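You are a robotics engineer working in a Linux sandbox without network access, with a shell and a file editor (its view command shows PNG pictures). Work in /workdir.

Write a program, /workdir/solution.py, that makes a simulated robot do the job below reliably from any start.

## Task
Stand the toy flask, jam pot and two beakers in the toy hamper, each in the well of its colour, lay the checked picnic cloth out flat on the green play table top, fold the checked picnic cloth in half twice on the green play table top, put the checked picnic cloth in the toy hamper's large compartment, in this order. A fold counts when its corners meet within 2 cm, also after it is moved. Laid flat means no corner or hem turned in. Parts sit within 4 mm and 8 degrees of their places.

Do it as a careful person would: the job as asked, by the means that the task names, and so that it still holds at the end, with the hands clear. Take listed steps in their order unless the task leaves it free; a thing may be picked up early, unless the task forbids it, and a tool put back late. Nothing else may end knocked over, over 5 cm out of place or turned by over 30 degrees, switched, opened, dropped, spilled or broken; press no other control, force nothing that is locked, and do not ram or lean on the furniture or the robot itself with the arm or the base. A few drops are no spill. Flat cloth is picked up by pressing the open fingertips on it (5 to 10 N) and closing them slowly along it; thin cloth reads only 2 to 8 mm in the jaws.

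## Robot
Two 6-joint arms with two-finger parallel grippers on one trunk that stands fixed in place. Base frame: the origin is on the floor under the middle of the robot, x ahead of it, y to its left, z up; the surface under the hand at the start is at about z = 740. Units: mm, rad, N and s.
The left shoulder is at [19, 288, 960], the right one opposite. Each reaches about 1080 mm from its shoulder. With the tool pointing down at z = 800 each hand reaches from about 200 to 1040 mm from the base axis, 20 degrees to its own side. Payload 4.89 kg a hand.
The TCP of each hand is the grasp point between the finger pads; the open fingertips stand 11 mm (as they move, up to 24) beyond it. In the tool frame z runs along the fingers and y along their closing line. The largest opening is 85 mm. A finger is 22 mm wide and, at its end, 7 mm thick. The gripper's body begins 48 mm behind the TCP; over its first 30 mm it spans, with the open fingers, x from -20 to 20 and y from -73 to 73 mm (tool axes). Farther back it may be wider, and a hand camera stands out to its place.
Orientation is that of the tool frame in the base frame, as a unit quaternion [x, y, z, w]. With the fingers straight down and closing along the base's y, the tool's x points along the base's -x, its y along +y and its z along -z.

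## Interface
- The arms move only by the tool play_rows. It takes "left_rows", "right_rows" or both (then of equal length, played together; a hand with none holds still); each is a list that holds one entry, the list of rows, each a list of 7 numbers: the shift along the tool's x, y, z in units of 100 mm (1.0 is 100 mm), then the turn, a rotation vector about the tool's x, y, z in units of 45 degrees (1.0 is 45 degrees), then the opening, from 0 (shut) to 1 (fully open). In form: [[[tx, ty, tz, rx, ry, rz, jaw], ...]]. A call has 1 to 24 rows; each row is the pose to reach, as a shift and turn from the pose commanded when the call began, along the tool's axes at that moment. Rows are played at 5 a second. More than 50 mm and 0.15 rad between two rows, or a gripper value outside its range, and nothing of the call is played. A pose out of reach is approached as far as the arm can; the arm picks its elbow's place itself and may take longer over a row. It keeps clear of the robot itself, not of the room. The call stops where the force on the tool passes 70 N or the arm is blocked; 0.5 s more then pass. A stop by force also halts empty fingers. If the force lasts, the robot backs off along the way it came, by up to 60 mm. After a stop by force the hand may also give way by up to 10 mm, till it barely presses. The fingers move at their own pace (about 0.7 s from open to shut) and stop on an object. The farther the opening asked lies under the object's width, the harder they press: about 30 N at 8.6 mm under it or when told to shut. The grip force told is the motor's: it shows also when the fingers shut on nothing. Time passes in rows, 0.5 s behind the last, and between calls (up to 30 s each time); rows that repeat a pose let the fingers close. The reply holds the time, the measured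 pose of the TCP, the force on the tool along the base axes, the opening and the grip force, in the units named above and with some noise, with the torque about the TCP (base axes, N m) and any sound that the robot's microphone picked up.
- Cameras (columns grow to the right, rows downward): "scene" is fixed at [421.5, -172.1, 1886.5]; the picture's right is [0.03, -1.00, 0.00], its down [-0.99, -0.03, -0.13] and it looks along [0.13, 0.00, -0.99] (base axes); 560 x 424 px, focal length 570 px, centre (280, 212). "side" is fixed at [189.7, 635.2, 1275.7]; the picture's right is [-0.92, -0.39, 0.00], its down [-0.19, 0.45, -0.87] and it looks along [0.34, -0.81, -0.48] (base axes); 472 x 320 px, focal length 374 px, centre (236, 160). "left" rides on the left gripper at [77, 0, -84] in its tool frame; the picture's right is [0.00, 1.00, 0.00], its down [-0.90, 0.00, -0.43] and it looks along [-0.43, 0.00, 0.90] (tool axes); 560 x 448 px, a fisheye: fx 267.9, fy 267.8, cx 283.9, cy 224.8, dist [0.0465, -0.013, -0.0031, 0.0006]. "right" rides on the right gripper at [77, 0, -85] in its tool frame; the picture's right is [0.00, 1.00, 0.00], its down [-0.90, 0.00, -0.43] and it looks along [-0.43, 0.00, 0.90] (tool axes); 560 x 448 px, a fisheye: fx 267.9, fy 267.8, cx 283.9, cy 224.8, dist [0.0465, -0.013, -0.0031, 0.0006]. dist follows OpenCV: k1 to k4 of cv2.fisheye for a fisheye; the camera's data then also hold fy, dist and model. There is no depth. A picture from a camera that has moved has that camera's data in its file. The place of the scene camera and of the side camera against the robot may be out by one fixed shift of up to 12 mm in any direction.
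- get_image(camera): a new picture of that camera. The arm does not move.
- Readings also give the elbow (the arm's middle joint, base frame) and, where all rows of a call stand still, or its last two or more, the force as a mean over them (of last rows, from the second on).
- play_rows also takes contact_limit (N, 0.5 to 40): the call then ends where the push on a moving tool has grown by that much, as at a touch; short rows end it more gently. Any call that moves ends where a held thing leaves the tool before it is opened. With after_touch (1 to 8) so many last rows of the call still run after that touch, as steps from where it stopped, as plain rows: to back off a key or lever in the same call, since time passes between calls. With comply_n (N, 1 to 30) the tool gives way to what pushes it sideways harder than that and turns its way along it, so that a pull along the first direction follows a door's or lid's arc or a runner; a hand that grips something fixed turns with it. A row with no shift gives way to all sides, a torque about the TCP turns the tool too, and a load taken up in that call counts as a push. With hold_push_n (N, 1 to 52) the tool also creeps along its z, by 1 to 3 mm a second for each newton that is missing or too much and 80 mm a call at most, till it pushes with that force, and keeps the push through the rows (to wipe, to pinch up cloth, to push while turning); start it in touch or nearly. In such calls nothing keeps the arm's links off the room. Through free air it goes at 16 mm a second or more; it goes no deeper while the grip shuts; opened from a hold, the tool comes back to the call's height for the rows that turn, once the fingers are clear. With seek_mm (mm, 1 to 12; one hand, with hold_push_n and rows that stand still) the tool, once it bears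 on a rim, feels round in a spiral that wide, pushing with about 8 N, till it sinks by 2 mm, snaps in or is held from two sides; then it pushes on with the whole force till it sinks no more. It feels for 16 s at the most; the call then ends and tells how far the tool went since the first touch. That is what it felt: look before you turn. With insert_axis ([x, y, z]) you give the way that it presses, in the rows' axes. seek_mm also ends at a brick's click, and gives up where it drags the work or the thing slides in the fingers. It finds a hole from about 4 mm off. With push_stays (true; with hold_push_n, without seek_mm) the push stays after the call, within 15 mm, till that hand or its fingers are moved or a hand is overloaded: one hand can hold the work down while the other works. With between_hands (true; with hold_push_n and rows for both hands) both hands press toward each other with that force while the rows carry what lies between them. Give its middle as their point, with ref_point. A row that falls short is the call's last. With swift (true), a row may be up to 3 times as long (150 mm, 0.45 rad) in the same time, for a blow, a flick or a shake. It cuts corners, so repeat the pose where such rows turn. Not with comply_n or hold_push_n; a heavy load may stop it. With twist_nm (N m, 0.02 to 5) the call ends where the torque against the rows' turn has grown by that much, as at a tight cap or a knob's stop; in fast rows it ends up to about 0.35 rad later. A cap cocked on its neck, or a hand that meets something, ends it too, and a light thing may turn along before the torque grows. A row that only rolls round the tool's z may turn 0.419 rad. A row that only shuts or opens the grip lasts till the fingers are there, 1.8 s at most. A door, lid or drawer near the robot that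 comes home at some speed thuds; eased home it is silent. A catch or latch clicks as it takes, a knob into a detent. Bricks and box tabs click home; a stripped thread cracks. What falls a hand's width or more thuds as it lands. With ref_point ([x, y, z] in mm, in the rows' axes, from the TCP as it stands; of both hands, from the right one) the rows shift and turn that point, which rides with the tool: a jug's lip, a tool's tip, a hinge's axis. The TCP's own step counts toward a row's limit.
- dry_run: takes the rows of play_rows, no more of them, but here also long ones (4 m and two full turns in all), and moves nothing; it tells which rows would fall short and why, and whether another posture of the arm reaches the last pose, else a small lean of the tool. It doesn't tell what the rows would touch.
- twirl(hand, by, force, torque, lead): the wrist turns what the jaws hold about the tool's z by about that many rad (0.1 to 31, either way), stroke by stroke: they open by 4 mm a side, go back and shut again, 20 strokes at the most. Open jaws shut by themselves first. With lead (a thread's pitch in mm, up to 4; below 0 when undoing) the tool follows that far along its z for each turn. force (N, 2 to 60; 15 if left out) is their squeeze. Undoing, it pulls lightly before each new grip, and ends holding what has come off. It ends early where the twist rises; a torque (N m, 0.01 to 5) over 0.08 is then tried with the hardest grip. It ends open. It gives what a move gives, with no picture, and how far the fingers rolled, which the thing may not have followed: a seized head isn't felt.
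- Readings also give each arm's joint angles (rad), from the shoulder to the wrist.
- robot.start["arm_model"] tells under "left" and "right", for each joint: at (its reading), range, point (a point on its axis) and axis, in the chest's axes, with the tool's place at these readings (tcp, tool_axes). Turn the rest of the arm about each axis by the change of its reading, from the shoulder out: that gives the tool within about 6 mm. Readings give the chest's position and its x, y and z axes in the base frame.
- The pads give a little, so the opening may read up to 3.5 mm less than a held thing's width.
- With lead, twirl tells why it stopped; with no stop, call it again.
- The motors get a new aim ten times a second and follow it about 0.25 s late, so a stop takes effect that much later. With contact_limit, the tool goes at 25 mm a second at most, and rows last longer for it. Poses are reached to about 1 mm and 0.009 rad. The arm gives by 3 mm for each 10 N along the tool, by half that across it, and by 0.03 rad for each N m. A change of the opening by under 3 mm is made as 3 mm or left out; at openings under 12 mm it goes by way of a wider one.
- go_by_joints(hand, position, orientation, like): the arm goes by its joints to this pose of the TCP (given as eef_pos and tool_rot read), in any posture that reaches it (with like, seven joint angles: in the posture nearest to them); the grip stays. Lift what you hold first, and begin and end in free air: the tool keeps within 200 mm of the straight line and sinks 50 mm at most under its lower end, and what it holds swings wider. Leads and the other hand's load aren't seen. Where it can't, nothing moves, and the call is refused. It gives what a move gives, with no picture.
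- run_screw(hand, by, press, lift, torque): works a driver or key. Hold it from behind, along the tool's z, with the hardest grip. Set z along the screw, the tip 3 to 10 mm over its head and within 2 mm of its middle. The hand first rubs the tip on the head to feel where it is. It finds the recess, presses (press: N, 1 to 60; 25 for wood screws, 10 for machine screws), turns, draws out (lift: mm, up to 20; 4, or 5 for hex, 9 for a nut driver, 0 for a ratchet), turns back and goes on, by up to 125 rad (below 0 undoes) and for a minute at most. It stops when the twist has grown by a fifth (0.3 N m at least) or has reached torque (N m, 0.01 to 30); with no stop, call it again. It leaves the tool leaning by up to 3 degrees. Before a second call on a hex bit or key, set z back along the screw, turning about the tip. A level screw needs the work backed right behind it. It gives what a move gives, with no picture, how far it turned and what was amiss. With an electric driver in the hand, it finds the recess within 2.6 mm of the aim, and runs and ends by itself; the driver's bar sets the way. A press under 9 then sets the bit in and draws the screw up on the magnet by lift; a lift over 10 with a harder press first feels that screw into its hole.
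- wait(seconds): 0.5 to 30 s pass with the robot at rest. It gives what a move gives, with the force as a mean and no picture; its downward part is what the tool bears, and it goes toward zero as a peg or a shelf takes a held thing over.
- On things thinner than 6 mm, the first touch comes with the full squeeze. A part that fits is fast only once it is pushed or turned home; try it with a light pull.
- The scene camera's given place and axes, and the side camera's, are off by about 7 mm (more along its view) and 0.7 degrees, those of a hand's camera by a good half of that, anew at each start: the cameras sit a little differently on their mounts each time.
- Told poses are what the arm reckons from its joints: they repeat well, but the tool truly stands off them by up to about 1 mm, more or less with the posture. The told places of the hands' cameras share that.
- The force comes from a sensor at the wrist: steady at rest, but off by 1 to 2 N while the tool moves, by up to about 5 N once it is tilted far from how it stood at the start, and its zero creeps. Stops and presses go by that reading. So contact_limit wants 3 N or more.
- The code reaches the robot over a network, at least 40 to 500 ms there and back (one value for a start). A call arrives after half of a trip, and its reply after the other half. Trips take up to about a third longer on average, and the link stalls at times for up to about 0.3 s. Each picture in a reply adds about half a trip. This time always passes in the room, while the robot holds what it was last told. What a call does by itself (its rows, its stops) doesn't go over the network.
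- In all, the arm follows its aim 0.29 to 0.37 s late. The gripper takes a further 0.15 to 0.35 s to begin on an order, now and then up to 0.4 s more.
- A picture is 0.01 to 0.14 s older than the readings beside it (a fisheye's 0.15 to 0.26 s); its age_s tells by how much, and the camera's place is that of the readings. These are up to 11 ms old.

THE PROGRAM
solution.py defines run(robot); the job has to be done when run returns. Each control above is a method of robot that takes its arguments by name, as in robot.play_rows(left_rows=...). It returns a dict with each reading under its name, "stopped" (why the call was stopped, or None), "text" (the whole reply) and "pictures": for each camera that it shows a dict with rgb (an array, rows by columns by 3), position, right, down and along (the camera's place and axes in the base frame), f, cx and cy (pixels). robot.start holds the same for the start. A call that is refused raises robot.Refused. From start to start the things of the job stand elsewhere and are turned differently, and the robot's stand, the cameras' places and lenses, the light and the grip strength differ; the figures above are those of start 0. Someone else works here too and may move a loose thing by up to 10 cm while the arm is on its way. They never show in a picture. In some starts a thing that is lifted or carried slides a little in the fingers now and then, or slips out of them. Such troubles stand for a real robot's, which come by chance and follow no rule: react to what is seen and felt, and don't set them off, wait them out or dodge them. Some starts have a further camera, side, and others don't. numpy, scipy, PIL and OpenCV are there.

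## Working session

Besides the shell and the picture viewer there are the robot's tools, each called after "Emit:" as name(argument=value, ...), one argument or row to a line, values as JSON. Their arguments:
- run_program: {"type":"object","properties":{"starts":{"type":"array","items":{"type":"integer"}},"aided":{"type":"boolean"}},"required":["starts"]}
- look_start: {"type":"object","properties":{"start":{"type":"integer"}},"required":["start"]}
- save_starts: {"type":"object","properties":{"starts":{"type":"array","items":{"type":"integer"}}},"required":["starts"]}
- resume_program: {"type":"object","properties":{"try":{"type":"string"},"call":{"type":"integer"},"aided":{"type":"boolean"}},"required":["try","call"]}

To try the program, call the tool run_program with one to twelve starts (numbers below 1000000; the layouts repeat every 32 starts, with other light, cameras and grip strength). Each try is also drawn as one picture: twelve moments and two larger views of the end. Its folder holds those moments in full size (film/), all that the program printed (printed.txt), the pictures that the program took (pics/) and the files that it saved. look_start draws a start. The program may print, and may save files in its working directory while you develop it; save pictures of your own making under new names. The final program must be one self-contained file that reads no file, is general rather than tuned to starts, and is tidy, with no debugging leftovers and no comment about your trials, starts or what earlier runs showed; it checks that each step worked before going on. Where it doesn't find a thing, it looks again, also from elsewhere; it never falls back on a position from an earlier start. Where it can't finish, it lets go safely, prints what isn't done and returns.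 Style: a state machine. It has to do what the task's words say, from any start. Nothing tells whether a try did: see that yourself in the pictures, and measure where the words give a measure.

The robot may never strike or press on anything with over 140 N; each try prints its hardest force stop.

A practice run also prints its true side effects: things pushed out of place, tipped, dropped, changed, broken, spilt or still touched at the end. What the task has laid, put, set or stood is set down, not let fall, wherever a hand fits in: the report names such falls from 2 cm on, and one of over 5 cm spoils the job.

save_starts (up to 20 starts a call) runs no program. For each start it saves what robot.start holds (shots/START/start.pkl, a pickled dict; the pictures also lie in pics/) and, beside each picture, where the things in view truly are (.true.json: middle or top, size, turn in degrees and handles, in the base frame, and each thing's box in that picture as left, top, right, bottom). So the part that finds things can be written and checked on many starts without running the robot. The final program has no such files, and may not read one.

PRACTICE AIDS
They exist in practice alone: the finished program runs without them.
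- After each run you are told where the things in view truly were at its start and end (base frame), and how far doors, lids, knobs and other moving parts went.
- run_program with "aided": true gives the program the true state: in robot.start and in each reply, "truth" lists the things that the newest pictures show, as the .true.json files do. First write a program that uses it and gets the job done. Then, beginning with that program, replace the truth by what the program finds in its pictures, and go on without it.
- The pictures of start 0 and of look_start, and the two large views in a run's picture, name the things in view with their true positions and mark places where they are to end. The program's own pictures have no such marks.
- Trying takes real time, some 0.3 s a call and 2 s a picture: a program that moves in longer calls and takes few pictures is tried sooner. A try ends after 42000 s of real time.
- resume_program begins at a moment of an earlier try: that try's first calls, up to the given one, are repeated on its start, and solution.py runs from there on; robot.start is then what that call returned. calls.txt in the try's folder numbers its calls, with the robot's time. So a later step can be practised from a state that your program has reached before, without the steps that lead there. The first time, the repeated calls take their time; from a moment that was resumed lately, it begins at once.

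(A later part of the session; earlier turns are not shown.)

```bash
cd /workdir/dev; sed -n 481,975p p6_job.py
```

```text
        self.tried.append(np.array([corner.point for corner in corners]))
        self.pinch(plan.grips, 6)
        self.carry(plan.carry[:1], 38)
        if cloth.share < 0.75:
            self.shake(plan.grips, plan.goal.yaw - plan.swing)
        self.carry(plan.carry[1:], 38)
        if len(corners) == 1:
            self.shares = []
        elif not self.is_taut_hem(corners):
            plan = self.stretch(plan, corners)
        self.lay(plan)
        return State.SEE_CLOTH

    def is_true_hem(self, corners):
        return corners[1].sureness > 0.5 or self.cloth.share > 0.75

    def is_taut_hem(self, corners):
        """Two corners have no slack between them if they are a side's length apart, or nearly so on smoothed cloth."""
        least = 0.87 if self.cloth.share > 0.85 else 0.97
        return norm(corners[0].point - corners[1].point) > least * CLOTH_SIDE and corners[1].sureness > 0.5

    def is_wide(self, cloth):
        """Small ripples spoil the folds, so at first the outline has to hold the whole area of the cloth."""
        return cloth.share > 1.005 - 0.02 * self.haste

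    def is_flat(self, cloth):
        """The outline is the whole square out to its corners, and no stripe is missing along any side."""
        return (self.is_wide(cloth) and cloth.unevenness < 15 and not self.turned_corners(cloth)
                and CLOTH_SIDE - 11 < cloth.sides.min() and cloth.sides.max() < CLOTH_SIDE + 16
                and all(cloth.stripes_along(side)[1][-1] > CLOTH_SIDE - 1 for side in range(4)))

    def turned_corners(self, cloth, least=9.5):
        """The corners of the outline's box that the cloth falls short of by that much."""
        return [corner for corner in cloth.box if -cloth.depth(corner) > least]

    def choices(self, cloth, stuck):
        """Corners to take, singly or in pairs with the truer one first, each choice with how much it promises.

        Hung by one corner, a heap comes down as a kite with its side corners tucked under. Hung by its apex and a
        shoulder, the kite comes down with a whole hem showing, and hung by the ends of that hem it comes down flat.
        """
        doubled = cloth.share < 0.6 and cloth.unevenness < 26
        for corner in cloth.corners:
            promise = 0.15 + 0.6 * corner.sureness + norm(corner.point - cloth.centre) / 600
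            yield promise - 0.8 * ramp(cloth.share, 0.4, 0.5), (corner,)
        if stuck or doubled:
            return
        length, shoulders = cloth.shoulders()
        for apex, shoulder, width in shoulders:
            yield ramp(length / CLOTH_SIDE, 1.0, 1.17) * (1.3 + width / 200), (apex, shoulder)
        for pair in permutations(cloth.corners, 2):
            other, surer = sorted(pair, key=lambda corner: corner.sureness)
            span = norm(surer.point - other.point) / CLOTH_SIDE
            if 0.55 < span < 1.1:
                trust = 1.0 + surer.sureness + 0.8 * other.sureness + 0.5 * ramp(span, 0.93, 0.99)
                yield cloth.hem_between(*pair) * ramp(span, 0.35, 0.9) * trust, (surer, other)

    def drawbacks(self, corners):
        """What speaks against a choice: it has just been made, or it holds corners that are turned in.

        The table's edge combs out only the hem that trails, so the hems of a spread cloth take turns at that.
        """
        spread = self.cloth.share > 0.8
        repeats = sum(all(norm(points - corner.point).min() < 45 + 25 * spread for corner in corners)
                      for points in self.tried if len(points) == len(corners))
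        turned = sum(norm(corner.point - point) < 45
                     for corner, point in product(corners, self.turned_corners(self.cloth)))
        return 1.1 * repeats + 0.5 * turned if spread else 0.6 * repeats

    def spreading_plans(self, cloth, corners):
        room, origin = self.room, np.mean([corner.point for corner in corners], axis=0)
        if len(corners) == 1:
            start, hold = Frame(origin, bearing(-corners[0].sides.sum(axis=0))), CORNER_HOLD
        else:
            line = corners[0].point - corners[1].point
            start = Frame(origin, bearing(left_of(line) * (1 if left_of(line) @ (origin - cloth.centre) > 0 else -1)))
            span = max(norm(line), CLOTH_SIDE)
            hold = hem_hold(span, 0.0, start.local(corners[0].point)[1], self.is_true_hem(corners))
            if not self.is_taut_hem(corners):
                hold = hold._replace(widen=span - norm(line), dip=0.0)
        for order in permutations(corners):
            sites = {hand: corner_sites(cloth, corner, room.hamper, start.yaw, len(corners) == 2)
                     for hand, corner in zip((RIGHT, LEFT), order)}
            plan = room.plan_on_table(room.grips(sites, CORNER_PINCH), start, hold)
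            if plan:
                yield plan

    def shake(self, hands, lead):
        """Shakes the hanging cloth, well above the toys, so that its bunches fall open."""
        poses = self.arms.poses(hands)
        for rise, way in product((90, 40), (-1, 1)):
            low, high = ({hand: self.room.reaching(hand, pose.shifted(shift)) for hand, pose in poses.items()}
                         for shift in (rise * UP, at(way * 70 * heading(lead), rise + 80)))
            if self.room.is_clear(self.arms.poses(), [low, high]):
                SNAP(self, "unshaken")  #DBG
                self.carry([low], 38)
                self.carry([high, high, low, low] * 3 + [high, low] * 3 + [low] * 2, 130, swift=True)
                self.carry([poses], 20)
                SNAP(self, "shaken")  #DBG
                return

    def stretch(self, plan, corners):
        """Draws the hands apart till the held edge is taut, which tells its length, and plans anew how to lay it."""
        arms, room, poses = self.arms, self.room, self.arms.poses()
        line = poses[LEFT].tip - poses[RIGHT].tip
        for span, left_part in product(CLOTH_SIDE * np.array([1.16, 1.05, 0.95, 0.85]), (0.5, 0.2, 0.8)):
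            wider = unit(line) * max(span - norm(line), 0)
            apart = {hand: room.reaching(hand, poses[hand].shifted(wider * part))
                     for hand, part in zip(HANDS, (left_part, left_part - 1))}
            if room.is_clear(poses, [apart]):
                break
        else:
            raise Trouble("there is no room to stretch the cloth")
        closer = {hand: pose.shifted(-SIDE[hand] * 8 * unit(line)) for hand, pose in poses.items()}
        if room.is_clear(poses, [closer]):
            arms.move(closer)
        taut = arms.move(apart, step=4, contact_limit=3.5)
        poses = arms.poses()
        line, middle = poses[LEFT].tip - poses[RIGHT].tip, (poses[LEFT].tip + poses[RIGHT].tip) / 2
        print("stretched", taut, int(norm(line)), int(span), [arms.width(hand) for hand in HANDS]); SNAP(self, "taut")  #DBG
        if len(self.holding()) < 2 or not taut and norm(line) > 1.1 * CLOTH_SIDE:
            raise Trouble("the hands do not hold one edge of the cloth")
        arms.move({hand: pose.shifted(-SIDE[hand] * 4 * unit(line)) for hand, pose in poses.items()})
        grips = {hand: Grip(arms.pose(hand), grip.outward + plan.swing) for hand, grip in plan.grips.items()}
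        start = Frame(middle[:2] + 20 * heading(plan.goal.yaw), plan.goal.yaw)
        span = norm(line) + sum(10 + 3 * grip.draw for grip in plan.grips.values())
        surer_side = left_of(heading(plan.goal.yaw - plan.swing)) @ (corners[0].point - corners[1].point)
        hold = hem_hold(span, 0.0, surer_side, self.is_true_hem(corners))._replace(lead=plan.goal.yaw, keenness=0.25)
        if better := room.plan_on_table([grips], start, hold):
            self.carry(better.carry, 30)
            return better
        excess = max(norm(plan.lay[0][LEFT].tip - plan.lay[0][RIGHT].tip) - norm(line) + 8, 0)
        inward = {hand: -SIDE[hand] * excess / 2 * unit(line) for hand in HANDS}
        lay = [shifted(station, inward) for station in plan.lay]
        if not room.is_clear(arms.poses(), lay):
            raise Trouble("there is no room to lay the cloth")
        return plan._replace(lay=lay)

    def flaws(self):
        """The sides of a spread cloth that are yet to be drawn taut, each as its two ends and a shift for the whole.

        Ridges shorten a side. A hem at the table's edge is drawn in by the opposite side.
        """
        cloth, table = self.cloth, self.room.table
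        depths = table.local(cloth.outline)[:, 0] + TABLE_HALF[0]
        hangs = depths.min() < 4
        if cloth.share < 0.78 - 0.13 * hangs or cloth.unevenness > 32:
            return []
        ends = np.stack([cloth.tips, np.roll(cloth.tips, -1, axis=0)], axis=1)
        lengths = np.clip(norm(ends[:, 1] - ends[:, 0]), cloth.sides - 4, cloth.sides)
        shortest = CLOTH_SIDE - (9 if self.is_wide(cloth) else 4)
        flaws = [(ends[side], np.zeros(2)) for side in np.argsort(lengths) if lengths[side] < shortest]
        if hangs:
            far_side = table.local(ends.mean(axis=1))[:, 0].argmax()
            missing = CLOTH_SIDE - cloth.sides[[far_side - 1, far_side - 3]].min()
            flaws.insert(0, (ends[far_side], np.clip(missing + 18, 30, 95) * heading(table.yaw)))
        pulls = 2 if cloth.share > 0.9 else 1
        return [flaw for flaw in flaws
                if sum(norm(flaw[0].mean(axis=0) - place) < 80 for place in self.smoothed) < pulls]

    def curls(self):
        """The corners of a spread cloth that fall short and are yet to be swept out."""
        if self.cloth.share < 0.92 or self.cloth.unevenness > 32:
            return []
        return [corner for corner in self.turned_corners(self.cloth, 6.0)
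                if all(norm(corner - place) > 80 for place in self.uncurled)]

    def flattening_step(self):
        """The state that mends what is wrong with the unfolded cloth; once nothing is, the first fold."""
        if self.flaws():
            return State.SMOOTH
        if self.curls():
            return State.UNCURL
        if not self.is_flat(self.cloth):
            return State.LAY_FLAT
        self.cloth_steps_done, skew = 1, np.ptp(self.cloth.diagonals)
        print("skew", np.diff(self.cloth.diagonals))  #DBG
        if skew > 8 + 1.5 * self.times_squared and self.times_squared < 3:
            return State.SQUARE_UP
        return State.FOLD_ONCE if skew < 20 + 15 * self.haste else State.LAY_FLAT

    def smooth(self):
        """Presses a fingertip on each end of a side, or else of a line farther in, and draws the two apart."""
        (one, other), shift = self.flaws()[0]
        cloth, middle, along = self.cloth, (one + other) / 2, unit(other - one)
        self.smoothed.append(middle)
        for inset in (16, 40, 70, 100, 130):
            line = middle + inset * unit(cloth.centre - middle) + np.arange(-170, 171)[:, None] * along
            line = line[[cloth.depth(point) > 0 for point in line]]
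            stroke = max(CLOTH_SIDE + 8 - len(line), 8) / 2 * along
            if self.draw_apart(line[[9, -10]], (shift - stroke, shift + stroke)):
                print("pulled", [TID(p) for p in (one, other)], int(norm(other - one)), inset, int(norm(shift)))  #DBG
                return State.SEE_CLOTH
        return self.flattening_step()

    def square_up(self):
        """Draws the ends of the shorter diagonal apart, for a cloth that lies askew would fold askew."""
        self.times_squared += 1
        one, other = self.cloth.tips[self.cloth.diagonals.argmin()::2]
        along = unit(other - one)
        stroke = (1 + np.ptp(self.cloth.diagonals) / 3) * along
        for inset in (24, 45, 70, 100):
            if self.draw_apart((one + inset * along, other - inset * along), (-stroke, stroke)):
                print("squared", [TID(p) for p in (one, other)], inset, norm(stroke).round(1))  #DBG
                return State.SEE_CLOTH
        return self.flattening_step()

    def draw_apart(self, spots, shifts):
        """Presses a fingertip on each of two spots and shifts them; tells whether they were within reach."""
        found = self.strokes(spots, shifts)
        if found:
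            poses, apart = found
            self.reach_cloth(poses)
            self.arms.move(*[poses] * 6, apart, step=3, hold=1, hold_push_n=5)
            self.lift(HANDS, 40, 0.0)
        return bool(found)

    def uncurl(self):
        """Sweeps a fingertip out to a corner, just above the cloth, which turns a curl over, and presses that flat."""
        corner = self.curls()[0]
        self.uncurled.append(corner)
        outward = unit(corner - self.cloth.centre)
        found = self.strokes([corner - 58 * outward], [52 * outward])
        if not found:
            return self.flattening_step()
        above, ends = found
        self.reach_cloth(above)
        low, ends = (shifted(station, dict.fromkeys(HANDS, -3.5 * UP)) for station in (above, ends))
        self.arms.move(low, {}, ends, step=5, hold=1)
        if self.room.table.beyond(TABLE_HALF, corner) < 0:
            self.arms.move(ends, hold=6, hold_push_n=5)
        print("swept", TID(corner - 8 * outward), int(-self.cloth.depth(corner)), [(round(self.arms.pose(h).tip[2] - 740, 1), round(float(norm(ends[h].lean)), 1)) for h in ends])  #DBG
        self.lift(ends, 40, 0.0)
        return State.SEE_CLOTH

    def strokes(self, spots, shifts):
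        """Poses of shut fingertips just above one or two spots and their poses after the shifts, or None."""
        room, line = self.room, bearing(spots[1] - spots[0] if len(spots) == 2 else shifts[0])
        sites = [[Site(at(spot, TABLE_Z + 8), line + skew, 0.2 * abs(skew)) for skew in (0, -0.8, 0.8, 1.57)]
                 for spot in spots]
        ways = [grips for hands in permutations(HANDS, len(spots))
                for grips in room.grips(dict(zip(hands, sites)), 0.0)]
        for poses in map(poses_of, sorted(ways, key=lambda grips: sum(grip.cost for grip in grips.values()))):
            ends = {hand: room.reaching(hand, poses[hand].shifted(at(shift, 0))) for hand, shift in zip(poses, shifts)}
            both = {**PARKED, **poses}
            if room.is_clear(both, [ends]) and room.way(self.arms.poses(), both, TRAVEL_Z):
                return poses, ends
        return None

    # ------------------------------------------------------------------------------------ folding and packing

    def fold_once(self):
        """Lifts the cloth by a ridge along one of its middle lines, so that its halves hang together, and lays it."""
        plans = []
        for left, right in zip(self.cloth.middles, np.roll(self.cloth.middles, 2, axis=0)):
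            start, inward = Frame((left + right) / 2, bearing(left_of(right - left))), 15 * unit(right - left)
            sites = [[Site(at(spot, TABLE_Z + 8), start.yaw, 0.0)] for spot in (left + inward, right - inward)]
            ways = [way for order in permutations(sites)
                    for way in self.room.grips(dict(zip(HANDS, order)), FOLD_PINCH)]
            plans.append(self.room.plan_on_table(ways, start, FOLD_HOLD))
        plan = min(filter(None, plans), key=lambda plan: plan.cost, default=None)
        if plan is None:
            return State.LAY_FLAT
        print("plan cost %.1f swing %.1f lead %d" % (plan.cost, plan.swing, np.degrees(plan.goal.yaw)), plan.goal.origin, "end leans", [round(float(norm(p.lean)), 1) for p in plan.lay[-1].values()])  #DBG
        self.pinch(plan.grips, 8, upright=True)
        self.carry(plan.carry[:1], 22)
        self.carry(plan.carry[1:], 22)
        self.folds_begun, self.cloth_place, self.crease_side = 1, plan.goal.world((-CLOTH_SIDE / 4, 0)), plan.goal.yaw
        self.arms.move(*plan.lay, step=21)
        self.lift(HANDS, 35, 30.0)
        return State.SEE_CLOTH

    def is_folded(self, cloth, folds):
        """Layers that lie askew on each other make the outline larger than its share of the cloth's sides.

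        A corner of the upper half that has turned in leaves the outline whole, but it breaks the checks.
        """
        parts = np.roll([1.0, 0.5, 1.0, 0.5], cloth.sides.argmax()) if folds == 1 else 0.5
        excess = cloth.sides / parts - CLOTH_SIDE
        overhangs = self.room.table.beyond(TABLE_HALF, cloth.box).max() > 0
        open_corners = np.argsort(cloth.box @ heading(self.crease_side))[:2] if folds == 1 else []
        print("disorder", [round(float(cloth.disorder(i)), 2) for i in (open_corners if folds == 1 else range(4))])  #DBG
        return (cloth.unevenness < (24 if overhangs else 18) and excess.max() < (24 if folds == 1 else 34)
                and excess.min() > (-90 if overhangs else -28 if folds == 1 else -46)
                and all(cloth.disorder(index) < 0.34 + 0.2 * self.haste for index in open_corners))

    def is_neat(self, cloth, folds, leeway=0.0):
        """A fresh fold is held to a closer outline, and may not bulge as it does where a layer has been left behind."""
        bulge = cloth.bulge(self.look_beside(), 2 if folds == 1 else 40)
        print("neat", folds, round(float(bulge), 1))  #DBG
        if folds == 1:
            excess = [bulge - 12.5, cloth.unevenness - 14]
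        else:
            disorder = max(map(cloth.disorder, range(4)))
            excess = [2 * (bulge - 8.7 - leeway), cloth.unevenness - 8.6, cloth.sides.max() - 159,
                      12 * (disorder - 0.2) - leeway]
        return max(excess) < 3 * self.haste

    @property
    def haste(self):
        """Grows from 0 to 1 as the tries to lay the cloth flat run out."""
        return ramp(self.visits[State.LAY_FLAT], 12, 32)

    @property
    def overhang(self):
        """How far the end that is taken next may stand out over the table's edge without drooping much."""
        return FOLD_OVERHANG if self.cloth_steps_done == 3 else OPEN_END_OVERHANG

    def cloth_frame(self):
        """The frame in the middle of the folded cloth, with x away from the end to be taken, and its half size."""
        box = self.cloth.box
        halves = side_middles(box) - box.mean(axis=0)
        ahead = np.argmax((self.cloth_steps_done == 2) * norm(halves) + 0.1 * halves @ heading(self.room.table.yaw))
        return Frame(box.mean(axis=0), bearing(halves[ahead])), norm(halves[[ahead, ahead - 1]])

    def next_route(self, strip):
        """The cost and the stations of the next step for cloth that lies so, and how far it is drawn in on the way."""
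        room = self.room
        if self.cloth_steps_done == 3:
            place = Frame(room.table.local(room.compartment.origin), room.hamper.yaw - room.table.yaw)
            return *room.stations(partial(strip.packing, place)), 0
        for drawn in (0, 50, 95):
            cost, route = room.stations(partial(strip.folding, drawn))
            if cost < 1.5:
                break
        return cost + drawn / 250, route, drawn

    def strip(self):
        """The folded cloth in the table's frame. An overhanging end shows badly, so it goes by earlier lengths."""
        seen = Strip.of(self.room.table.local(self.cloth.box))
        if self.lengths is None or seen.overhang.max() < -3:
            return seen
        return seen._replace(near=seen.far + unit(seen.near - seen.far) * self.lengths[:, None])

    def is_lined_up(self):
        """The cloth lies square to the near edge with its end close by, at a place that suits the next step."""
        strip = self.strip()
        short = (self.overhang - strip.overhang.mean(), 0)
        print("edge", self.room.table.world((-250, 0)), "overhang", strip.overhang, self.lengths)  #DBG
        return (abs(self.cloth_frame()[0].yaw - self.room.table.yaw) < 0.12 and short[0] < 50
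                and strip.overhang.max() < (-3 if self.lengths is None else self.overhang + 4.5)
                and self.next_route(strip._replace(near=strip.near - short, far=strip.far - short))[0] < 2)

    def slide(self):
        """Lines the folded cloth up with the near edge; once it is, pushes its end out as far as it bears itself."""
        room, strip = self.room, self.strip()
        start, half = self.cloth_frame()
        if self.is_lined_up():
            self.lengths = norm(strip.far - strip.near)
            start = start._replace(yaw=room.table.yaw + bearing(left_of(strip.near[1] - strip.near[0])))
            places = [room.table.local(start.origin) - (self.overhang - self.overrun - strip.overhang.mean(), 0)]
        else:
            if self.lengths is not None:
                self.overrun = float(np.clip(strip.overhang.mean() - self.overhang, 0, 3))
            self.lengths = None
            corners = (half + (0, 4)) * list(product((-1, 1), repeat=2)) + (half[0] - self.overhang - TABLE_HALF[0], 0)
            costs = {y: self.next_route(Strip.of(corners + (0, y)))[0] for y in (0, -20, 15, 30, 45, -40, -70, -110)}
            # The hand that turns the cloth over wants some room beside the hamper.
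            crowding = {y: 0.3 * (y >= 0 and self.cloth_steps_done == 2) + abs(y) / 300 for y in costs}
            places = [(half[0] + 12 - TABLE_HALF[0], y) for y in sorted(costs, key=lambda y: costs[y] + crowding[y])
                      if costs[y] < 2]
        stations, place = self.sliding_plan(start, half[0] - 50 if self.cloth_steps_done == 2 else 0, places)
        print("slide", np.array(place), start.origin - room.table.world(place), round(float(start.yaw), 2), [" ".join("%d" % round(10 * norm(s[h].lean)) for s in stations) for h in stations[0]])  #DBG
        self.reach_cloth({hand: pose.shifted(2 * UP) for hand, pose in stations[0].items()})
        self.arms.move(*[stations[0]] * 5, *stations, step=14 if self.lengths is None else 7, hold=1, hold_push_n=7)
        self.cloth_place = room.table.world((half[0] - TABLE_HALF[0], place[1]))
        self.crease_side += stations[-1][RIGHT].yaw - stations[0][RIGHT].yaw
        self.lift(stations[0], 30, 65.0)
        return State.SEE_CLOTH

    def sliding_plan(self, start, spread, places):
        """The stations of the best slide to one of the places, and that place; with no spread one hand does it."""
        room, plans = self.room, []
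        for place, beside in product(places, (0, 35) if spread else (0,)):
            spots, goal = list({(-spread, beside), (spread, beside)}), Frame(room.table.world(place), room.table.yaw)
            for yaw in (start.yaw, start.yaw - 2 * np.pi * np.sign(start.yaw) / len(spots)):
                plans += [(*way, place) for way in room.slides(spots, start._replace(yaw=yaw), goal)]
            if any(cost < 1.5 for cost, *_ in plans):
                break
        if not plans:
            raise Trouble("the cloth is out of the hands' reach")
        return min(plans, key=lambda plan: plan[0])[1:]

    def scoop(self, route):
        """Takes the overhanging end by its side edges; on a miss the hands go back the way they came."""
        arms, ahead = self.arms, at(heading(self.room.table.yaw), 0)
        above, back, close, *low = route.enter
        print("slant", [(round(float(norm(p.lean)), 1), round(float(np.arcsin(unit(p.lean) @ ahead[:2])), 2), round(float(p.yaw), 1)) for p in above.values()])  #DBG
        self.reach_cloth(above)
        if arms.move(back, step=6, contact_limit=5):
            arms.move(above, step=8)
            raise Trouble("a finger has come down on the table's edge")
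        shifts = {hand: self.feel_edge(hand, close[hand], ahead) for hand in HANDS}
        close, beside, under, *shut = (shifted(station, shifts) for station in (close, *low, *route.shut))
        if arms.move(beside, under, step=5, contact_limit=10):
            self.room.flattest_scoop = max(min(norm(pose.lean) for pose in under.values()) - 0.1, 0.6)
            arms.move(close, back, above, step=8)
            raise Trouble("a hand has met the table")
        PICS(self, "under")  #DBG
        self.lengths = None
        arms.move(*shut, hold=2)
        PICS(self, "shut")  #DBG
        if min(map(arms.width, HANDS)) < (1.4 if self.cloth_steps_done == 2 else 2.5):
            with suppress(Trouble):
                arms.move(*shut[::-1], under)
            arms.move(under, beside, back, above, step=8)
            raise Trouble("the jaws have missed a layer of the cloth")

    def feel_edge(self, hand, pose, ahead):
        """The shift that puts the hand's lower finger as close to the table's edge as the pose means it to be."""
        gap = GRIP_OFF_EDGE - FINGER_HALF_WIDTH
        touched = self.arms.move({hand: pose.shifted((gap + 11) * ahead)}, step=1.2, hold=1, contact_limit=4)
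        reached = (self.arms.pose(hand).tip - pose.tip) @ ahead
        print("felt", hand, touched, "x %.1f off %.1f" % (self.arms.pose(hand).tip[0] + 11, reached - gap), self.arms.readings[hand + "_contact_force"])  #DBG
        shift = np.clip(reached - gap - 0.5, -6, 8) * touched * ahead
        self.arms.move({hand: pose.shifted(shift)})
        return shift

    def release(self, leave, hands):
        leave = [{hand: station[hand] for hand in hands} for station in leave]
        with suppress(Trouble):
            self.arms.move(leave[0], hold=2)
        self.arms.move(leave[1], {}, {}, *leave[2:], step=8)

    def fold_twice(self):
        """Turns the near end over onto the far one, looking halfway where the far corners have slid to.

        A finger that is drawn out would drag the cloth along, so the other hand holds or pins it meanwhile.
        """
        table, strip = self.room.table, self.strip()
        _, route, drawn = self.next_route(strip)
        self.scoop(route)
        self.carry(route.lift, 15)
        expected = -drawn * heading(table.yaw)
        shifts = dict(zip(HANDS, at(self.cloth.slid(self.arms.look(), table.world(strip.far), expected) - expected, 0)))
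        print("up", drawn, TS())  #DBG
        self.folds_begun = 2
        self.cloth_place = table.world(strip.far.mean(axis=0) - (drawn + CLOTH_SIDE / 4, 0))
        land, leave = ([shifted(station, shifts) for station in part] for part in (route.land, route.leave))
        self.carry(land, 15)
        PICS(self, "down"); print("forces", [self.arms.readings[h + "_contact_force"] for h in HANDS], [(self.arms.pose(h).tip - land[-1][h].tip) for h in HANDS])  #DBG
        self.release(leave, [LEFT])
        PICS(self, "half")  #DBG
        pin = land[-1][LEFT].shifted(at(rotated((-14, -14), table.yaw), 0))
        above, close, pressing = ({LEFT: pin.shifted(rise * UP)} for rise in (35, 5, -13))
        self.arms.move(above, close, step=14)
        self.arms.move(pressing, step=2.5, contact_limit=4)
        print("pin", round(self.arms.pose(LEFT).tip[2] - 740, 1), self.arms.readings["left_contact_force"])  #DBG
        self.release(leave, [RIGHT])
        self.arms.move(above, step=14)
        return State.SEE_CLOTH

    def pack(self):
        """Lifts the cloth by its last fold, which leaves the corners undisturbed, and lays it in the hamper."""
        self.see_hamper()
        cost, route, _ = self.next_route(self.strip())
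        if np.isinf(cost):
            raise Trouble("there is no free way into the hamper")
        self.scoop(route)
        self.carry(route.lift[:1] * 3 + route.lift[1:-1], 16)
        self.carry(route.lift[-1:] * 2, 22)
        self.cloth_place = self.room.compartment.origin
        self.carry(route.land, 15)
        PICS(self, "down")  #DBG
        self.release(route.leave, HANDS)
        return State.CHECK

    def see_hamper(self):
        for _ in range(3):
            view = self.look_at(at(self.room.hamper.origin, HAMPER_FLOOR_Z), 300)
            if not self.follow_hamper(view):
                break
        return view

    def check(self):
        """Looks at the hamper: the toys have to stand, and the cloth has to lie in its compartment, still neat."""
        room, view = self.room, self.see_hamper()
        room.stood = [toy for toy in TOYS if room.in_well(toy).solidity(view) > 0.72]
        cloth = Cloth(view, room.table, room.hamper, HAMPER_FLOOR_Z + 6)
        print("END", TS(), [round(room.in_well(toy).likeness(view, view.colour(toy.colour)), 2) for toy in TOYS], *(("share %.2f" % cloth.share, cloth.sides.round(), "unev %.1f" % cloth.unevenness, room.compartment.local(cloth.centre)) if cloth.seen else ()))  #DBG
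        if len(room.stood) < len(TOYS):
            return State.STAND_TOYS
        inside = cloth.seen and room.compartment.beyond(COMPARTMENT_HALF, cloth.outline).max() < 8
        if inside and self.is_folded(cloth, 2) and self.is_neat(cloth, 2, leeway=1.5):
            self.cloth_steps_done = 4
            return State.DONE
        self.folds_begun = 0
        return State.SEE_CLOTH


def run(robot):
    job = Job(robot)
    job.work()
    if job.steps_left():
        print("Not done: " + "; ".join(step.value for step in job.steps_left()) + ".")
```

```bash
cd /workdir/dev; sed -n 1,500p p5_plan.py | head -c 29000
```

```text
# ---------------------------------------------------------------------------------------- planning

Site = namedtuple("Site", "point outward cost draw", defaults=(0.0,))
Plan = namedtuple("Plan", "grips carry lay swing goal cost")


class Grip(namedtuple("Grip", "pose outward cost draw", defaults=(0.0, 0.0))):
    """Where open fingertips touch down on the cloth, and how far the hand draws inward while they shut."""

    @property
    def shift(self):
        return at(-self.draw * heading(self.outward), 0.0)


def poses_of(grips):
    return {hand: grip.pose for hand, grip in grips.items()}


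class Room:
    """What the arms have to keep clear of, and poses and ways that do so."""

    SPARE = 4.0
    LEANS = np.arange(-0.8, 0.81, 0.1)

    def __init__(self, table, hamper):
        self.table, self.hamper = table, hamper
        self.loose, self.stood = {}, []
        self.flattest_scoop = 1.1

    @property
    def compartment(self):
        return Frame(self.hamper.world(COMPARTMENT), self.hamper.yaw)

    def in_well(self, toy):
        return Sighting(toy, at(self.hamper.world(toy.well), HAMPER_FLOOR_Z + toy.height / 2), UP)

    def slack(self, hand, pose):
        """How far the arm is, in this pose, from its limits and from anything in the room."""
        posture = Posture(hand, pose)
        balls, index = posture.balls, np.arange(len(Posture.RADII))
        (x, y), z = np.moveaxis(self.table.local(balls), -1, 0), balls[..., 2]
        from_chest = norm(np.maximum(np.abs(balls[..., :2]) - CHEST_HALF, 0))
        gaps = [TABLE_HALF[0] + GAP_TO_BACK_WALL - x,
                TABLE_HALF[1] + y + np.where(z - Posture.RADII > SILL_Z, GAP_TO_SIDE_WALL, GAP_TO_SILL),
                np.where(index < Posture.HAND_AND_WRIST, from_chest, np.inf)]
        local = self.hamper.local(balls)
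        blocks = [(np.where(index < Posture.FINGERTIPS, np.inf, np.maximum(-TABLE_HALF[0] - x, 0)), TABLE_Z),
                  (norm(np.maximum(NEIGHBOUR_CORNER - self.table.local(balls), 0)), TABLE_Z + 4)]
        blocks += [(norm(np.maximum(np.abs(local - middle) - half, 0)), HAMPER_RIM_Z) for middle, half in HAMPER_WALLS]
        for thing in [*self.loose.values(), *map(self.in_well, self.stood)]:
            toy = thing.toy
            radius, rise = (toy.radius, toy.height / 2) if thing.upright else (toy.height / 2, toy.radius)
            blocks.append((np.maximum(norm((balls - thing.middle)[..., :2]) - radius, 0), thing.middle[2] + rise))
        gaps += [np.hypot(beside, np.maximum(z - top, 0)) - 18 * (index >= Posture.HAND) for beside, top in blocks]
        return np.minimum(posture.slack, np.min(np.min(gaps, axis=0) - Posture.RADII, axis=-1))

    def reaching(self, hand, pose, other_arm=None):
        """The pose, leaned no more than it takes to reach it and to clear the walls and the other arm's balls."""
        def slack(poses):
            gap = np.inf if other_arm is None else gap_between(Posture(hand, poses).balls, other_arm) - self.SPARE
            return np.minimum(np.minimum(self.slack(hand, poses), gap), 2 * self.SPARE)

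        if slack(pose) == 2 * self.SPARE:
            return pose
        leaned = pose.but(lean=pose.lean + self.extra_leans(hand, pose.tip))
        return leaned[np.argmax(slack(leaned))]

    def extra_leans(self, hand, point):
        away = bearing(point - ARM_BASE[hand])
        ways = heading(np.array([away, *self.table.yaw - np.pi * np.array([0.25, 0.5, 0.0, 1.0]), away + np.pi]))
        return (np.arange(0.0, 1.21, 0.1)[:, None, None] * ways).reshape(-1, 2)

    def viewpoint(self, target, distance, yaw=0.1, aslant=0.1):
        """A pose from which the right hand's camera sees the target."""
        poses = Pose(target, yaw, self.extra_leans(RIGHT, target))
        poses = poses.shifted(-poses.rot @ (distance * unit([-aslant, 0.0, 1.0]) + CAMERA_MOUNT))
        return poses[np.argmax(np.minimum(self.slack(RIGHT, poses), 2 * self.SPARE))]

    def gaps_along(self, poses, stations):
        """The room between the arms along the way through the stations, or None if that way isn't free.

        Arms that start in a tight spot may not go deeper.
        """
        path = path_through(poses, [{}, *stations], 25.0)
        gaps = gap_between(*(Posture(hand, path[hand]).balls for hand in HANDS))
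        slacks = [gaps - self.SPARE, *(self.slack(hand, path[hand]) for hand in HANDS)]
        return gaps if all(slack.min() >= min(0.0, slack[0] - 2) for slack in slacks) else None

    def is_clear(self, poses, stations):
        return self.gaps_along(poses, stations) is not None

    def way(self, poses, goals, height):
        """Stations that take the hands up, across at the height and down to their goals, well apart if they can be."""
        park = {hand: {hand: PARKED[hand].but(opening=poses[hand].opening)} for hand in HANDS}
        single = {hand: {hand: goals[hand]} if hand in goals else {} for hand in HANDS}
        orders = ([goals], [single[RIGHT], single[LEFT]], [single[LEFT], single[RIGHT]],
                  [park[LEFT], single[RIGHT], single[LEFT]], [park[RIGHT], single[LEFT], single[RIGHT]],
                  [{**park[LEFT], **park[RIGHT]}, goals])
        best, widest = None, -np.inf
        for legs, level in product(orders, (height, height + 70)):
            now, stations = dict(poses), []
            for leg in filter(None, legs):
                for part in (0.0, 0.5, 1.0):
                    between = {hand: Pose(*Pose.split(now[hand].numbers * (1 - part) + goal.numbers * part))
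                               for hand, goal in leg.items()}
                    stations.append({hand: self.reaching(hand, pose.shifted(UP * max(level - pose.tip[2], 0)))
                                     for hand, pose in between.items()})
                stations.append(leg)
                now.update(leg)
            gaps = self.gaps_along(poses, stations)
            if gaps is not None and gaps.min() > widest + 2:
                best, widest = stations, gaps.min()
                if widest > min(gaps[0], gaps[-1], 26) - 3:
                    break
        return best

    def way_apart(self, poses):
        """The short move of one hand that leaves the most room, for arms that bar each other's way."""
        def room_after(station):
            gaps = self.gaps_along(poses, [station])
            slacks = [min(self.slack(hand, pose), 30) for hand, pose in {**poses, **station}.items()]
            return -np.inf if gaps is None else gaps[-1] + 3 * sum(slacks)

        shifts = list(product((0, -70, 70), (0, -70, 70), (0, 50)))
        return max(({hand: poses[hand].shifted(shift)} for hand, shift in product(HANDS, shifts)), key=room_after)

    def ways_down(self, tips):
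        """Series of shifts that bring cloth held at these tips onto a free part of the table, the simplest first."""
        def is_free(points, margin):
            return (self.table.beyond(TABLE_HALF, points).max() < -margin
                    and self.hamper.beyond(HAMPER_HALF, points).min() > margin)

        height = tips[:, 2].min() - TABLE_Z
        spots = self.table.world(list(product(range(-130, 131, 65), range(-280, 41, 40))))
        if height < 130 and is_free(tips, 5):
            yield [(12 - height) * UP]
        for spot in sorted(spots, key=lambda spot: norm(spot - HANDY_PLACE)):
            across, rise = spot - tips[:, :2].mean(axis=0), max(300 - height, 0)
            if is_free(tips[:, :2] + across, 90):
                yield [rise * UP, at(across, rise), at(across, 12 - height)]

    def level_poses(self, hand, point, yaw, opening):
        """Poses whose level jaws touch down at the point, and a cost for each: endless where it isn't free."""
        leans = self.LEANS[:, None] * heading(yaw)
        ahead, rise = 8 * unit(leans) * ramp(norm(leans), 0.0, 0.2)[:, None], FINGER_HALF_WIDTH * np.sin(norm(leans))
        poses = Pose(point + at(ahead, rise), yaw, leans, opening)
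        return poses, np.where(self.slack(hand, poses) >= self.SPARE, norm(leans) + norm(leans) ** 2, np.inf)

    def side_by_side(self, choices):
        """The cheapest poses, out of each hand's choices, that keep clear of each other, and their cost."""
        costs = sum(np.ix_(*(cost for _, cost in choices.values())))
        if len(choices) == 2 and np.isfinite(costs.min()):
            one, other = (Posture(hand, poses).balls for hand, (poses, _) in choices.items())
            costs = np.where(gap_between(one[:, None], other) >= 4 * self.SPARE, costs, np.inf)
        best = np.unravel_index(costs.argmin(), costs.shape)
        return {hand: poses[index] for (hand, (poses, _)), index in zip(choices.items(), best)}, costs.min()

    def grips(self, sites, opening):
        """The ways for the hands to pinch, each at one of its sites, cheapest first."""
        choices = {hand: [] for hand in sites}
        for hand in sites:
            for site, flip in product(sites[hand], (-0.5, 0.5)):
                away = bearing(site.point - ARM_BASE[hand])
                yaw = away + wrap(site.outward + flip * np.pi - away)
                poses, costs = self.level_poses(hand, site.point, yaw, opening)
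                if np.isfinite(costs.min()) and self.table.beyond(TABLE_HALF, site.point) < -18:
                    choices[hand].append((site, (poses, costs + site.cost + 0.02 * abs(yaw - away))))
        ways = []
        for chosen in product(*choices.values()):
            poses, cost = self.side_by_side({hand: choice for hand, (_, choice) in zip(sites, chosen)})
            if np.isfinite(cost):
                ways.append({hand: Grip(poses[hand], site.outward, cost / len(sites), site.draw)
                             for hand, (site, _) in zip(sites, chosen)})
        return sorted(ways, key=lambda way: sum(grip.cost for grip in way.values()))

    def slides(self, spots, start, goal):
        """Ways, each with its cost, in which open fingertips on these spots of the cloth slide it from frame to frame.

        The fingers spread a little on the way, which keeps the cloth taut, and they turn it away from the table's edge.
        """
        swing, pair = goal.yaw - start.yaw, len(spots) == 2
        for hands, yaws in product(permutations(HANDS) if pair else [[RIGHT]],
                                   product(np.arange(-2, 2.1, 1 if pair else 0.25) * np.pi, repeat=len(spots))):
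            stations, cost = [], 0.0
            for part in np.linspace(0, 1, 2 + int(3 * abs(swing))):
                detour = 35 * min(abs(swing), 1.0) * np.sin(np.pi * part) * heading(self.table.yaw)
                frame = Frame(start.origin + (goal.origin - start.origin) * part + detour, start.yaw + swing * part)
                points = at(frame.world(np.array(spots) * (1 + 0.02 * abs(swing) * part)), TABLE_Z + 2)
                poses, leaning = self.side_by_side({hand: self.level_poses(hand, point, frame.yaw + yaw, 60.0)
                                                    for hand, point, yaw in zip(hands, points, yaws)})
                stations.append({hand: poses[hand].but(tip=at(point, poses[hand].tip[2]))
                                 for hand, point in zip(hands, points)})
                cost += leaning + sum(0.01 * abs(pose.yaw) for pose in poses.values())
                if np.isinf(cost):
                    break
            else:
                if self.is_clear({**PARKED, **stations[0]}, stations):
                    yield cost, stations

    def stations(self, route_for):
        """What the best way along a route costs, endlessly much if there is none, and its stations.

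        The route depends on how far a hand leans as it scoops. The flatter it lies, the less it wedges the cloth aside.
        """
        best = dict.fromkeys(HANDS, (np.inf, []))
        for lean in np.arange(self.flattest_scoop, 0.55, -0.1):
            route = route_for(lean)
            steps, scooping = [step for part in route for step in part], len(route.enter) + len(route.shut)
            for hand, aslant, flip in product(HANDS, (0.2, 0.35, 0.1, 0.0, -0.2, -0.4, -0.55), (0.0, -np.pi, np.pi)):
                cost, poses = 1.1 - lean + 0.6 * abs(aslant - 0.2) + 0.03 * abs(flip), []
                for ideal in (step.pose(hand, self.table, aslant, flip) for step in steps):
                    if cost >= best[hand][0]:
                        break
                    stays = len(poses) < scooping or self.slack(hand, ideal) >= 0
                    pose = ideal if stays else self.reaching(hand, ideal)
                    poses.append(pose.shifted(ideal.lower_fingertip - pose.lower_fingertip))
                    is_free = self.slack(hand, poses[-1]) >= (2 if len(poses) == 1 else -2)
                    cost += 2 * norm(pose.lean - ideal.lean) / len(steps) if is_free else np.inf
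                best[hand] = min(best[hand], (cost, poses), key=lambda entry: entry[0])
        stations = [dict(zip(HANDS, pair)) for pair in zip(*(poses for _, poses in best.values()))]
        if not stations or not self.way(PARKED, stations[0], TRAVEL_Z):
            return np.inf, None
        paths = path_through(stations[0], stations, 25.0)
        gap = gap_between(*(Posture(hand, path).balls for hand, path in paths.items()), Posture.FINGERTIPS).min()
        remaining = iter(stations)
        return (sum(cost for cost, _ in best.values()) + (max(20 - gap, 0) / 15) ** 2,
                Route(*(list(islice(remaining, len(part))) for part in route)))

    def places(self, hold, tips):
        """Frames, each with a cost, in which the cloth fits on the table and the tips reach, now and next time.

        Where the reach is short, a hem that is drawn over the near edge may be left hanging there.
        """
        origins = Map(self.table, TABLE_HALF, 12.0).points[..., :2].reshape(-1, 1, 2)
        border, places = np.vstack([spaced(np.array(hold.footprint), 30.0), hold.footprint]), []
        border = np.vstack([border, border.mean(axis=0)])
        for yaw in self.table.yaw + np.radians((0, 15, 30) if hold.dip else np.arange(-180, 180, 15)):
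            points = origins + rotated(border, yaw)
            hanging = np.clip(8 - TABLE_HALF[0] - self.table.local(points)[..., :1], 0, 80 * (hold.dip > 0))
            points = points + hanging * heading(self.table.yaw)
            crowding = np.maximum(self.table.beyond(TABLE_HALF - 30, points),
                                  -self.hamper.beyond(HAMPER_HALF + 45, points))
            cost = (np.maximum(crowding.max(axis=1), 0) / 24) ** 3 + hanging.max(axis=(1, 2)) / 70
            cost += hold.keenness * abs(wrap(yaw - hold.lead))
            cost += norm(points.mean(axis=1) - HANDY_PLACE) / 500
            cost += 2 * ramp(norm(origins + rotated(hold.next_grips, yaw) - ARM_BASE[LEFT][:2]).min(axis=1), 930, 1030)
            for (hand, tip), back in product(tips.items(), (0,) if hold.dip else (0, hold.slope[0][0])):
                spots = origins[:, 0] + rotated(tip - (back, 0), yaw)
                distance, (x, y) = norm(spots - ARM_BASE[hand][:2]), self.table.local(spots).T
                cost += 0.3 * ramp(distance, 950, 1090) if back else 1.3 * ramp(distance, 900, 1100)
                cost[(distance > 1090) | (x > TABLE_HALF[0] - 45) | (y < 70 - TABLE_HALF[1])] = np.inf
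            for _ in range(3):
                best = cost.argmin()
                places.append((cost[best], Frame(origins[best, 0], yaw)))
                cost[norm(origins[:, 0] - origins[best]) < 20] = np.inf
        return [place for place in places if place[0] < 6]

    def track(self, goal, hold, tips):
        """The frames and heights that held cloth is drawn through to the goal.

        With a dip, the free hem first hangs below the table's near edge, which combs it backward.
        """
        if not hold.dip:
            return [(Frame(goal.world((-back, 0)), goal.yaw), height) for back, height in hold.slope]
        landing = [(back, height) for back, height in hold.slope if height < hold.dip]
        track = self.track(goal, Hold(landing, 0), tips)
        while self.table.local(track[0][0].world(tips))[:, 0].max() > -TABLE_HALF[0] - 40:
            (origin, yaw), _ = track[0]
            bend = np.clip(self.table.yaw - yaw, -0.12, 0.12)
            track.insert(0, (Frame(origin - 20 * heading(yaw + bend / 2), yaw + bend), hold.dip))
        return [(track[0][0], hold.slope[0][1]), *track[:-len(landing):3], *track[-len(landing):]]

    def landing(self, grips, start, goal, hold):
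        """The poses that the hands end in, once they have taken the cloth from frame to frame, and their cost."""
        swing, choices = wrap(goal.yaw - start.yaw), {}
        lowest = floor_under(goal.origin, self.hamper) + hold.slope[-1][1]
        heights = lowest + FINGER_HALF_WIDTH * np.sin(np.abs(self.LEANS))
        for hand, grip in grips.items():
            spot, yaw = goal.world(hold.widened(start.local(grip.pose.tip + grip.shift))), grip.pose.yaw + swing
            poses = Pose(at(spot, heights), yaw, self.LEANS[:, None] * heading(yaw), 0.0)
            cost = 0.5 * norm(poses.lean) + 0.6 * norm(poses.lean - rotated(grip.pose.lean, swing))
            opened = poses.but(opening=44.0).shifted(at(hold.stroke * heading(grip.outward + swing), 0))
            slack = np.minimum(self.slack(hand, poses), self.slack(hand, opened))
            choices[hand] = poses, np.where(slack >= 1, cost, np.inf)
        return self.side_by_side(choices)

    def carrying(self, grips, ends, start, goal, hold):
        """The plan that takes the hands from their grips to those ends, or None."""
        spots = {hand: start.local(grip.pose.tip + grip.shift) for hand, grip in grips.items()}
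        wide = {hand: hold.widened(spot) for hand, spot in spots.items()}
        track, floor = self.track(goal, hold, list(wide.values())), floor_under(goal.origin, self.hamper)
        (first, top), swing = track[0], wrap(goal.yaw - start.yaw)
        first_swing = swing + first.yaw - goal.yaw

        def station(frame, tips, height, part=1.0):
            turned, poses, other_arm = frame.yaw - first.yaw + first_swing, {}, None
            for hand in sorted(grips, key=SIDE.get):
                grip = grips[hand].pose
                lean = rotated(grip.lean * (1 - part) + rotated(ends[hand].lean, -swing) * part, turned)
                pose = Pose(at(frame.world(tips[hand]), floor + height), grip.yaw + turned, lean, 0.0)
                poses[hand] = self.reaching(hand, pose, other_arm)
                other_arm = Posture(hand, poses[hand]).balls
            return poses

        shift = first.origin - start.origin
        carry = [station(Frame(start.origin + shift * part, first.yaw - first_swing * (1 - part)), spots, top, part)
                 for part in np.linspace(0, 1, 5)]
        lay = [station(frame, wide, height) for frame, height in track[:-1]] + [ends]
        strokes = {hand: at(hold.stroke * heading(grip.outward + swing), 0) for hand, grip in grips.items()}
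        drawn_back = {hand: pose.but(opening=44.0).shifted(strokes[hand] - 40 * pose.rot[:, 2])
                      for hand, pose in ends.items()}
        if not self.is_clear({**PARKED, **poses_of(grips)}, [*carry, *lay, drawn_back]):
            return None
        return Plan(grips, carry, lay, swing, goal, 0.0)

    def plan(self, ways, start, places, hold):
        """The cheapest plan out of the ways to grip and the places to lay the cloth, or None."""
        tries = []
        for grips, (cost, goal) in product(ways, places):
            swing = wrap(goal.yaw - start.yaw)
            line = bearing(grips[RIGHT].pose.tip - grips[LEFT].pose.tip) + swing if len(grips) == 2 else -1.0
            rolls = [bearing(goal.origin - ARM_BASE[hand][:2]) - grip.pose.yaw - swing for hand, grip in grips.items()]
            if -2.6 < line < 0.6 and np.max(np.abs(rolls)) < np.pi:
                tries.append((cost + sum(grip.cost for grip in grips.values()) + 0.1 * abs(swing), grips, goal))
        best, attempts = None, Counter()
        for cost, grips, goal in sorted(tries, key=lambda entry: entry[0])[:900]:
            if best and cost > best.cost - 0.15 or attempts.total() > 160:
                break
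            if attempts[id(grips)] < 12 and attempts[id(goal)] < 4:
                ends, awkwardness = self.landing(grips, start, goal, hold)
                if cost + awkwardness < (best.cost if best else np.inf):
                    plan = self.carrying(grips, ends, start, goal, hold)
                    best = plan._replace(cost=cost + awkwardness) if plan else best
                    attempts.update((id(grips), id(goal)))
        return best

    def plan_on_table(self, ways, start, hold):
        """The cheapest plan that lays the cloth on the table: over its edge, else down a long or a short slope."""
        plans, plain = [], hold._replace(dip=0.0)
        kinds = [(plain, 1.5), (plain._replace(slope=np.array(hold.slope) * (0.82, 1.0)), 2.0)]
        for kind, cost in [(hold, 0.0), *kinds] if hold.dip else [(kind, cost - 1.5) for kind, cost in kinds]:
            if ways and not any(plan.cost < cost + 1.0 for plan in plans):
                tips = {hand: hold.widened(start.local(grip.pose.tip)) for hand, grip in ways[0].items()}
                plan = self.plan(ways, start, self.places(kind, tips), kind)
                plans += [plan._replace(cost=plan.cost + cost)] if plan else []
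        return min(plans, key=lambda plan: plan.cost, default=None)


class Hold(namedtuple("Hold", "slope stroke footprint next_grips lead keenness widen dip",
                      defaults=((), [(0, 0)], 0.0, 0.25, 0.0, 0.0))):
    """How held cloth comes down, in a frame at the held corner, hem or fold with x the way that it is drawn.

    The slope lists the tips' distances back from the end and their heights. The hands move apart by widen
    before it, and outward by the stroke as they open. The lead is the heading that suits best, and the
    keenness is what each rad off it costs.
    """

    def widened(self, tip):
        return tip + (0, np.sign(tip[1]) * self.widen / 2)


HANDY_PLACE = np.array([620.0, -100.0])
LANDING = [(30, 38), (-10, 30), (0, 6)]
CORNER_HOLD = Hold([(410, 380), *LANDING], 27, [(20, 0), (-260, 100), (-390, 0), (-260, -100)], [(-45, 0)], 2.0)
HALF_CLOTH = CLOTH_SIDE / 2 * np.array([(0, -1), (0, 1), (-1, 1), (-1, -1)])
FOLD_HOLD = Hold([(200, 150), (200, 124), (140, 98), (60, 48), (0, 5)], 0, HALF_CLOTH,
                 side_middles(HALF_CLOTH)[::2], dip=65.0)


def hem_hold(span, widen, surer_side, true_hem):
    """Both hands on one edge. Unless they are a side's length apart, some cloth lies beyond the less sure corner.

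    A true hem is best drawn over the table's edge; any other edge may be a fold with more cloth ahead of it.
    """
    skew = np.arccos(min(CLOTH_SIDE / span, 1.0))
    beyond = 0.8 * (CLOTH_SIDE * (np.cos(skew) + np.sin(skew)) - span)
    left, right = (span / 2 + (beyond if way * surer_side < 0 else 0.0) for way in (1, -1))
    front, back = 25 if true_hem else 65, -4 - CLOTH_SIDE * np.cos(skew)
    footprint = np.array([(front, -span / 2), (front, span / 2), (back, left), (back, -right)])
    return Hold([(310, 290), (300, 245), (160, 125), *LANDING], 27, footprint, side_middles(footprint),
                keenness=1.0 if true_hem else 0.25, widen=widen, dip=120.0 * true_hem)


def corner_sites(cloth, corner, hamper, lead, paired):
    """Where to pinch with both fingertips on the cloth next to a corner: across either edge, or along the middle.

    A hem held at both ends is best pinched along its length, for a flap that leads the way is apt to turn under.
    """
    middle, sites = unit(corner.sides.sum(axis=0)), []
    for inward in (*(unit(middle - side * (side @ middle)) for side in corner.sides), middle):
        if inward is middle:
            spots = corner.point + (CORNER_INSET + np.arange(8, 24, 3)[:, None]) * middle
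            cost = 0.5 * ramp(corner.angle, 0.9, 1.4)
        else:
            along = unit(middle - inward * (inward @ middle))
            spots, cost = corner.point + CORNER_INSET * inward + np.arange(14, 40, 3)[:, None] * along, 0.0
        leading = -inward @ heading(lead)
        cost += 1.4 * abs(leading) if paired else 0.4 * (1 - leading)
        draw = paired * CORNER_PINCH / 4 * (1 - leading ** 2)
        for index, spot in enumerate(spots):
            if cloth.depth(spot + 26 * inward) > 7 and cloth.depth(spot - 22 * inward) > 2:
                sites.append(Site(at(spot, floor_under(spot, hamper) + 5), bearing(-inward), cost + 0.12 * index, draw))
                break
    return sites


class Step(namedtuple("Step", "tips height roll lean opening", defaults=(0.0,))):
    """Both hands as they lean in to hold a cloth's side edges by their faces; the roll turns the held end over.

    The places of the lower fingertips are given in the table's frame, the left one first.
    """

    def pose(self, hand, table, aslant, flip):
        """Pointing aslant toward the table keeps the knuckles off its edge.

        A hand that has to lean the other way still closes along that edge; it dips less and keeps back while it is low.
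        A flip of half a turn changes only the side that the hand's camera is on.
        """
        height = self.height + 0.4 * min(aslant, 0) * min(self.height, 0)
        back = 1.3 * self.lean * max(0.05 - aslant, 0) * max(8 - height, 0) * (self.roll == 0)
        tips = table.world(self.tips - (back, 0))
        ahead = bearing(left_of(tips[1] - tips[0]))
        skew = SIDE[hand] * aslant * max(np.cos(self.roll), -1.0 * (aslant > 0))
        yaw = ahead + skew * (aslant > 0) + flip + SIDE[hand] * self.roll
        pose = Pose(at(tips[HANDS.index(hand)], TABLE_Z + height), yaw,
                    -SIDE[hand] * self.lean * left_of(heading(ahead + skew)), self.opening)
        return pose.shifted(pose.tip - pose.lower_fingertip)

    def opened(self, opening, out=0.0, up=0.0):
        return self._replace(tips=self.tips + out * OUTWARD, height=self.height + up, opening=opening)

    def leaving(self, out, rise):
        """Steps that draw the lower fingertips out from under the cloth, with the upper ones well clear of it."""
        return [self.opened(13.0, 3), self.opened(34.0, 3), self.opened(34.0, out, rise),
                self.opened(34.0, out + 13, rise + 35)]


Route = namedtuple("Route", "enter shut lift land leave")
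OUTWARD = np.array([(0.0, 1.0), (0.0, -1.0)])
SLACK = 4.5  # Shutting jaws take up some of the cloth between the hands, so each hand comes this much closer.


class Strip(namedtuple("Strip", "near far")):
    """Folded cloth at the table's near edge: its near and its far corners in the table's frame, the left ones first."""

    @classmethod
    def of(cls, corners):
        return cls(*(end[np.argsort(-end[:, 1])] for end in corners[np.argsort(corners[:, 0])].reshape(2, 2, 2)))

    @property
    def overhang(self):
        return -TABLE_HALF[0] - self.near[:, 0]

    def tips(self, inset):
        part = (-TABLE_HALF[0] - GRIP_OFF_EDGE - self.near[:, :1]) / (self.far - self.near)[:, :1]
        return self.near + part * (self.far - self.near) - inset * OUTWARD

    def scoop(self, inset, lean):
        """Steps that bring the lower fingertips under the side edges, and steps that raise them as the jaws shut."""
        held = Step(self.tips(inset), 1.0, 0.0, lean)
        widest = min((35 + inset / np.tan(lean)) / np.sin(lean), 62.0)
        depth = widest * np.sin(lean) - 18
        beside = held.opened(widest, inset + 11)
        back, openings = beside._replace(tips=beside.tips - (6, 0)), (*np.linspace(widest - 5, 14, 7), 0.0)
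        return ([back._replace(height=14), back._replace(height=-11), beside._replace(height=-11),
                 beside._replace(height=1 - depth), held.opened(widest, 0, -depth)],
                [held.opened(opening, 0, -depth * (opening / widest) ** 2) for opening in openings])

    def folding(self, drawn, lean):
        """The route that lays the near end on the far one, once the cloth is drawn that far toward the robot."""
        inset, along = 15, unit(self.far - self.near)
        tips = self.tips(inset + SLACK)
        beyond_tips = (tips - self.near)[:, :1] - 1 + drawn / 30
        across = norm(tips[0] - tips[1]) / 2 * unit(self.far - self.far.mean(axis=0))
        start, end = tips - (drawn, 0), self.far.mean(axis=0) + across - along * beyond_tips + (-drawn, 2)
        rising = [(-0.06, 50, 0.4)] if drawn else [(0.03, 20, 0.25), (0.16, 56, 0.8)]
        rising += [(0.33, 105, 1.3), (0.5, norm(end - start).mean() / 2 - 14, np.pi / 2)]
        lift, land = ([Step(start + part * (end - start) - 3 * np.sin(roll) * OUTWARD, height, roll, leaning)
                       for part, height, roll, leaning in half] for half in (
            [(part, height, roll, min(lean + height / 300, 1.05)) for part, height, roll in rising],
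            [(0.67, 1
```

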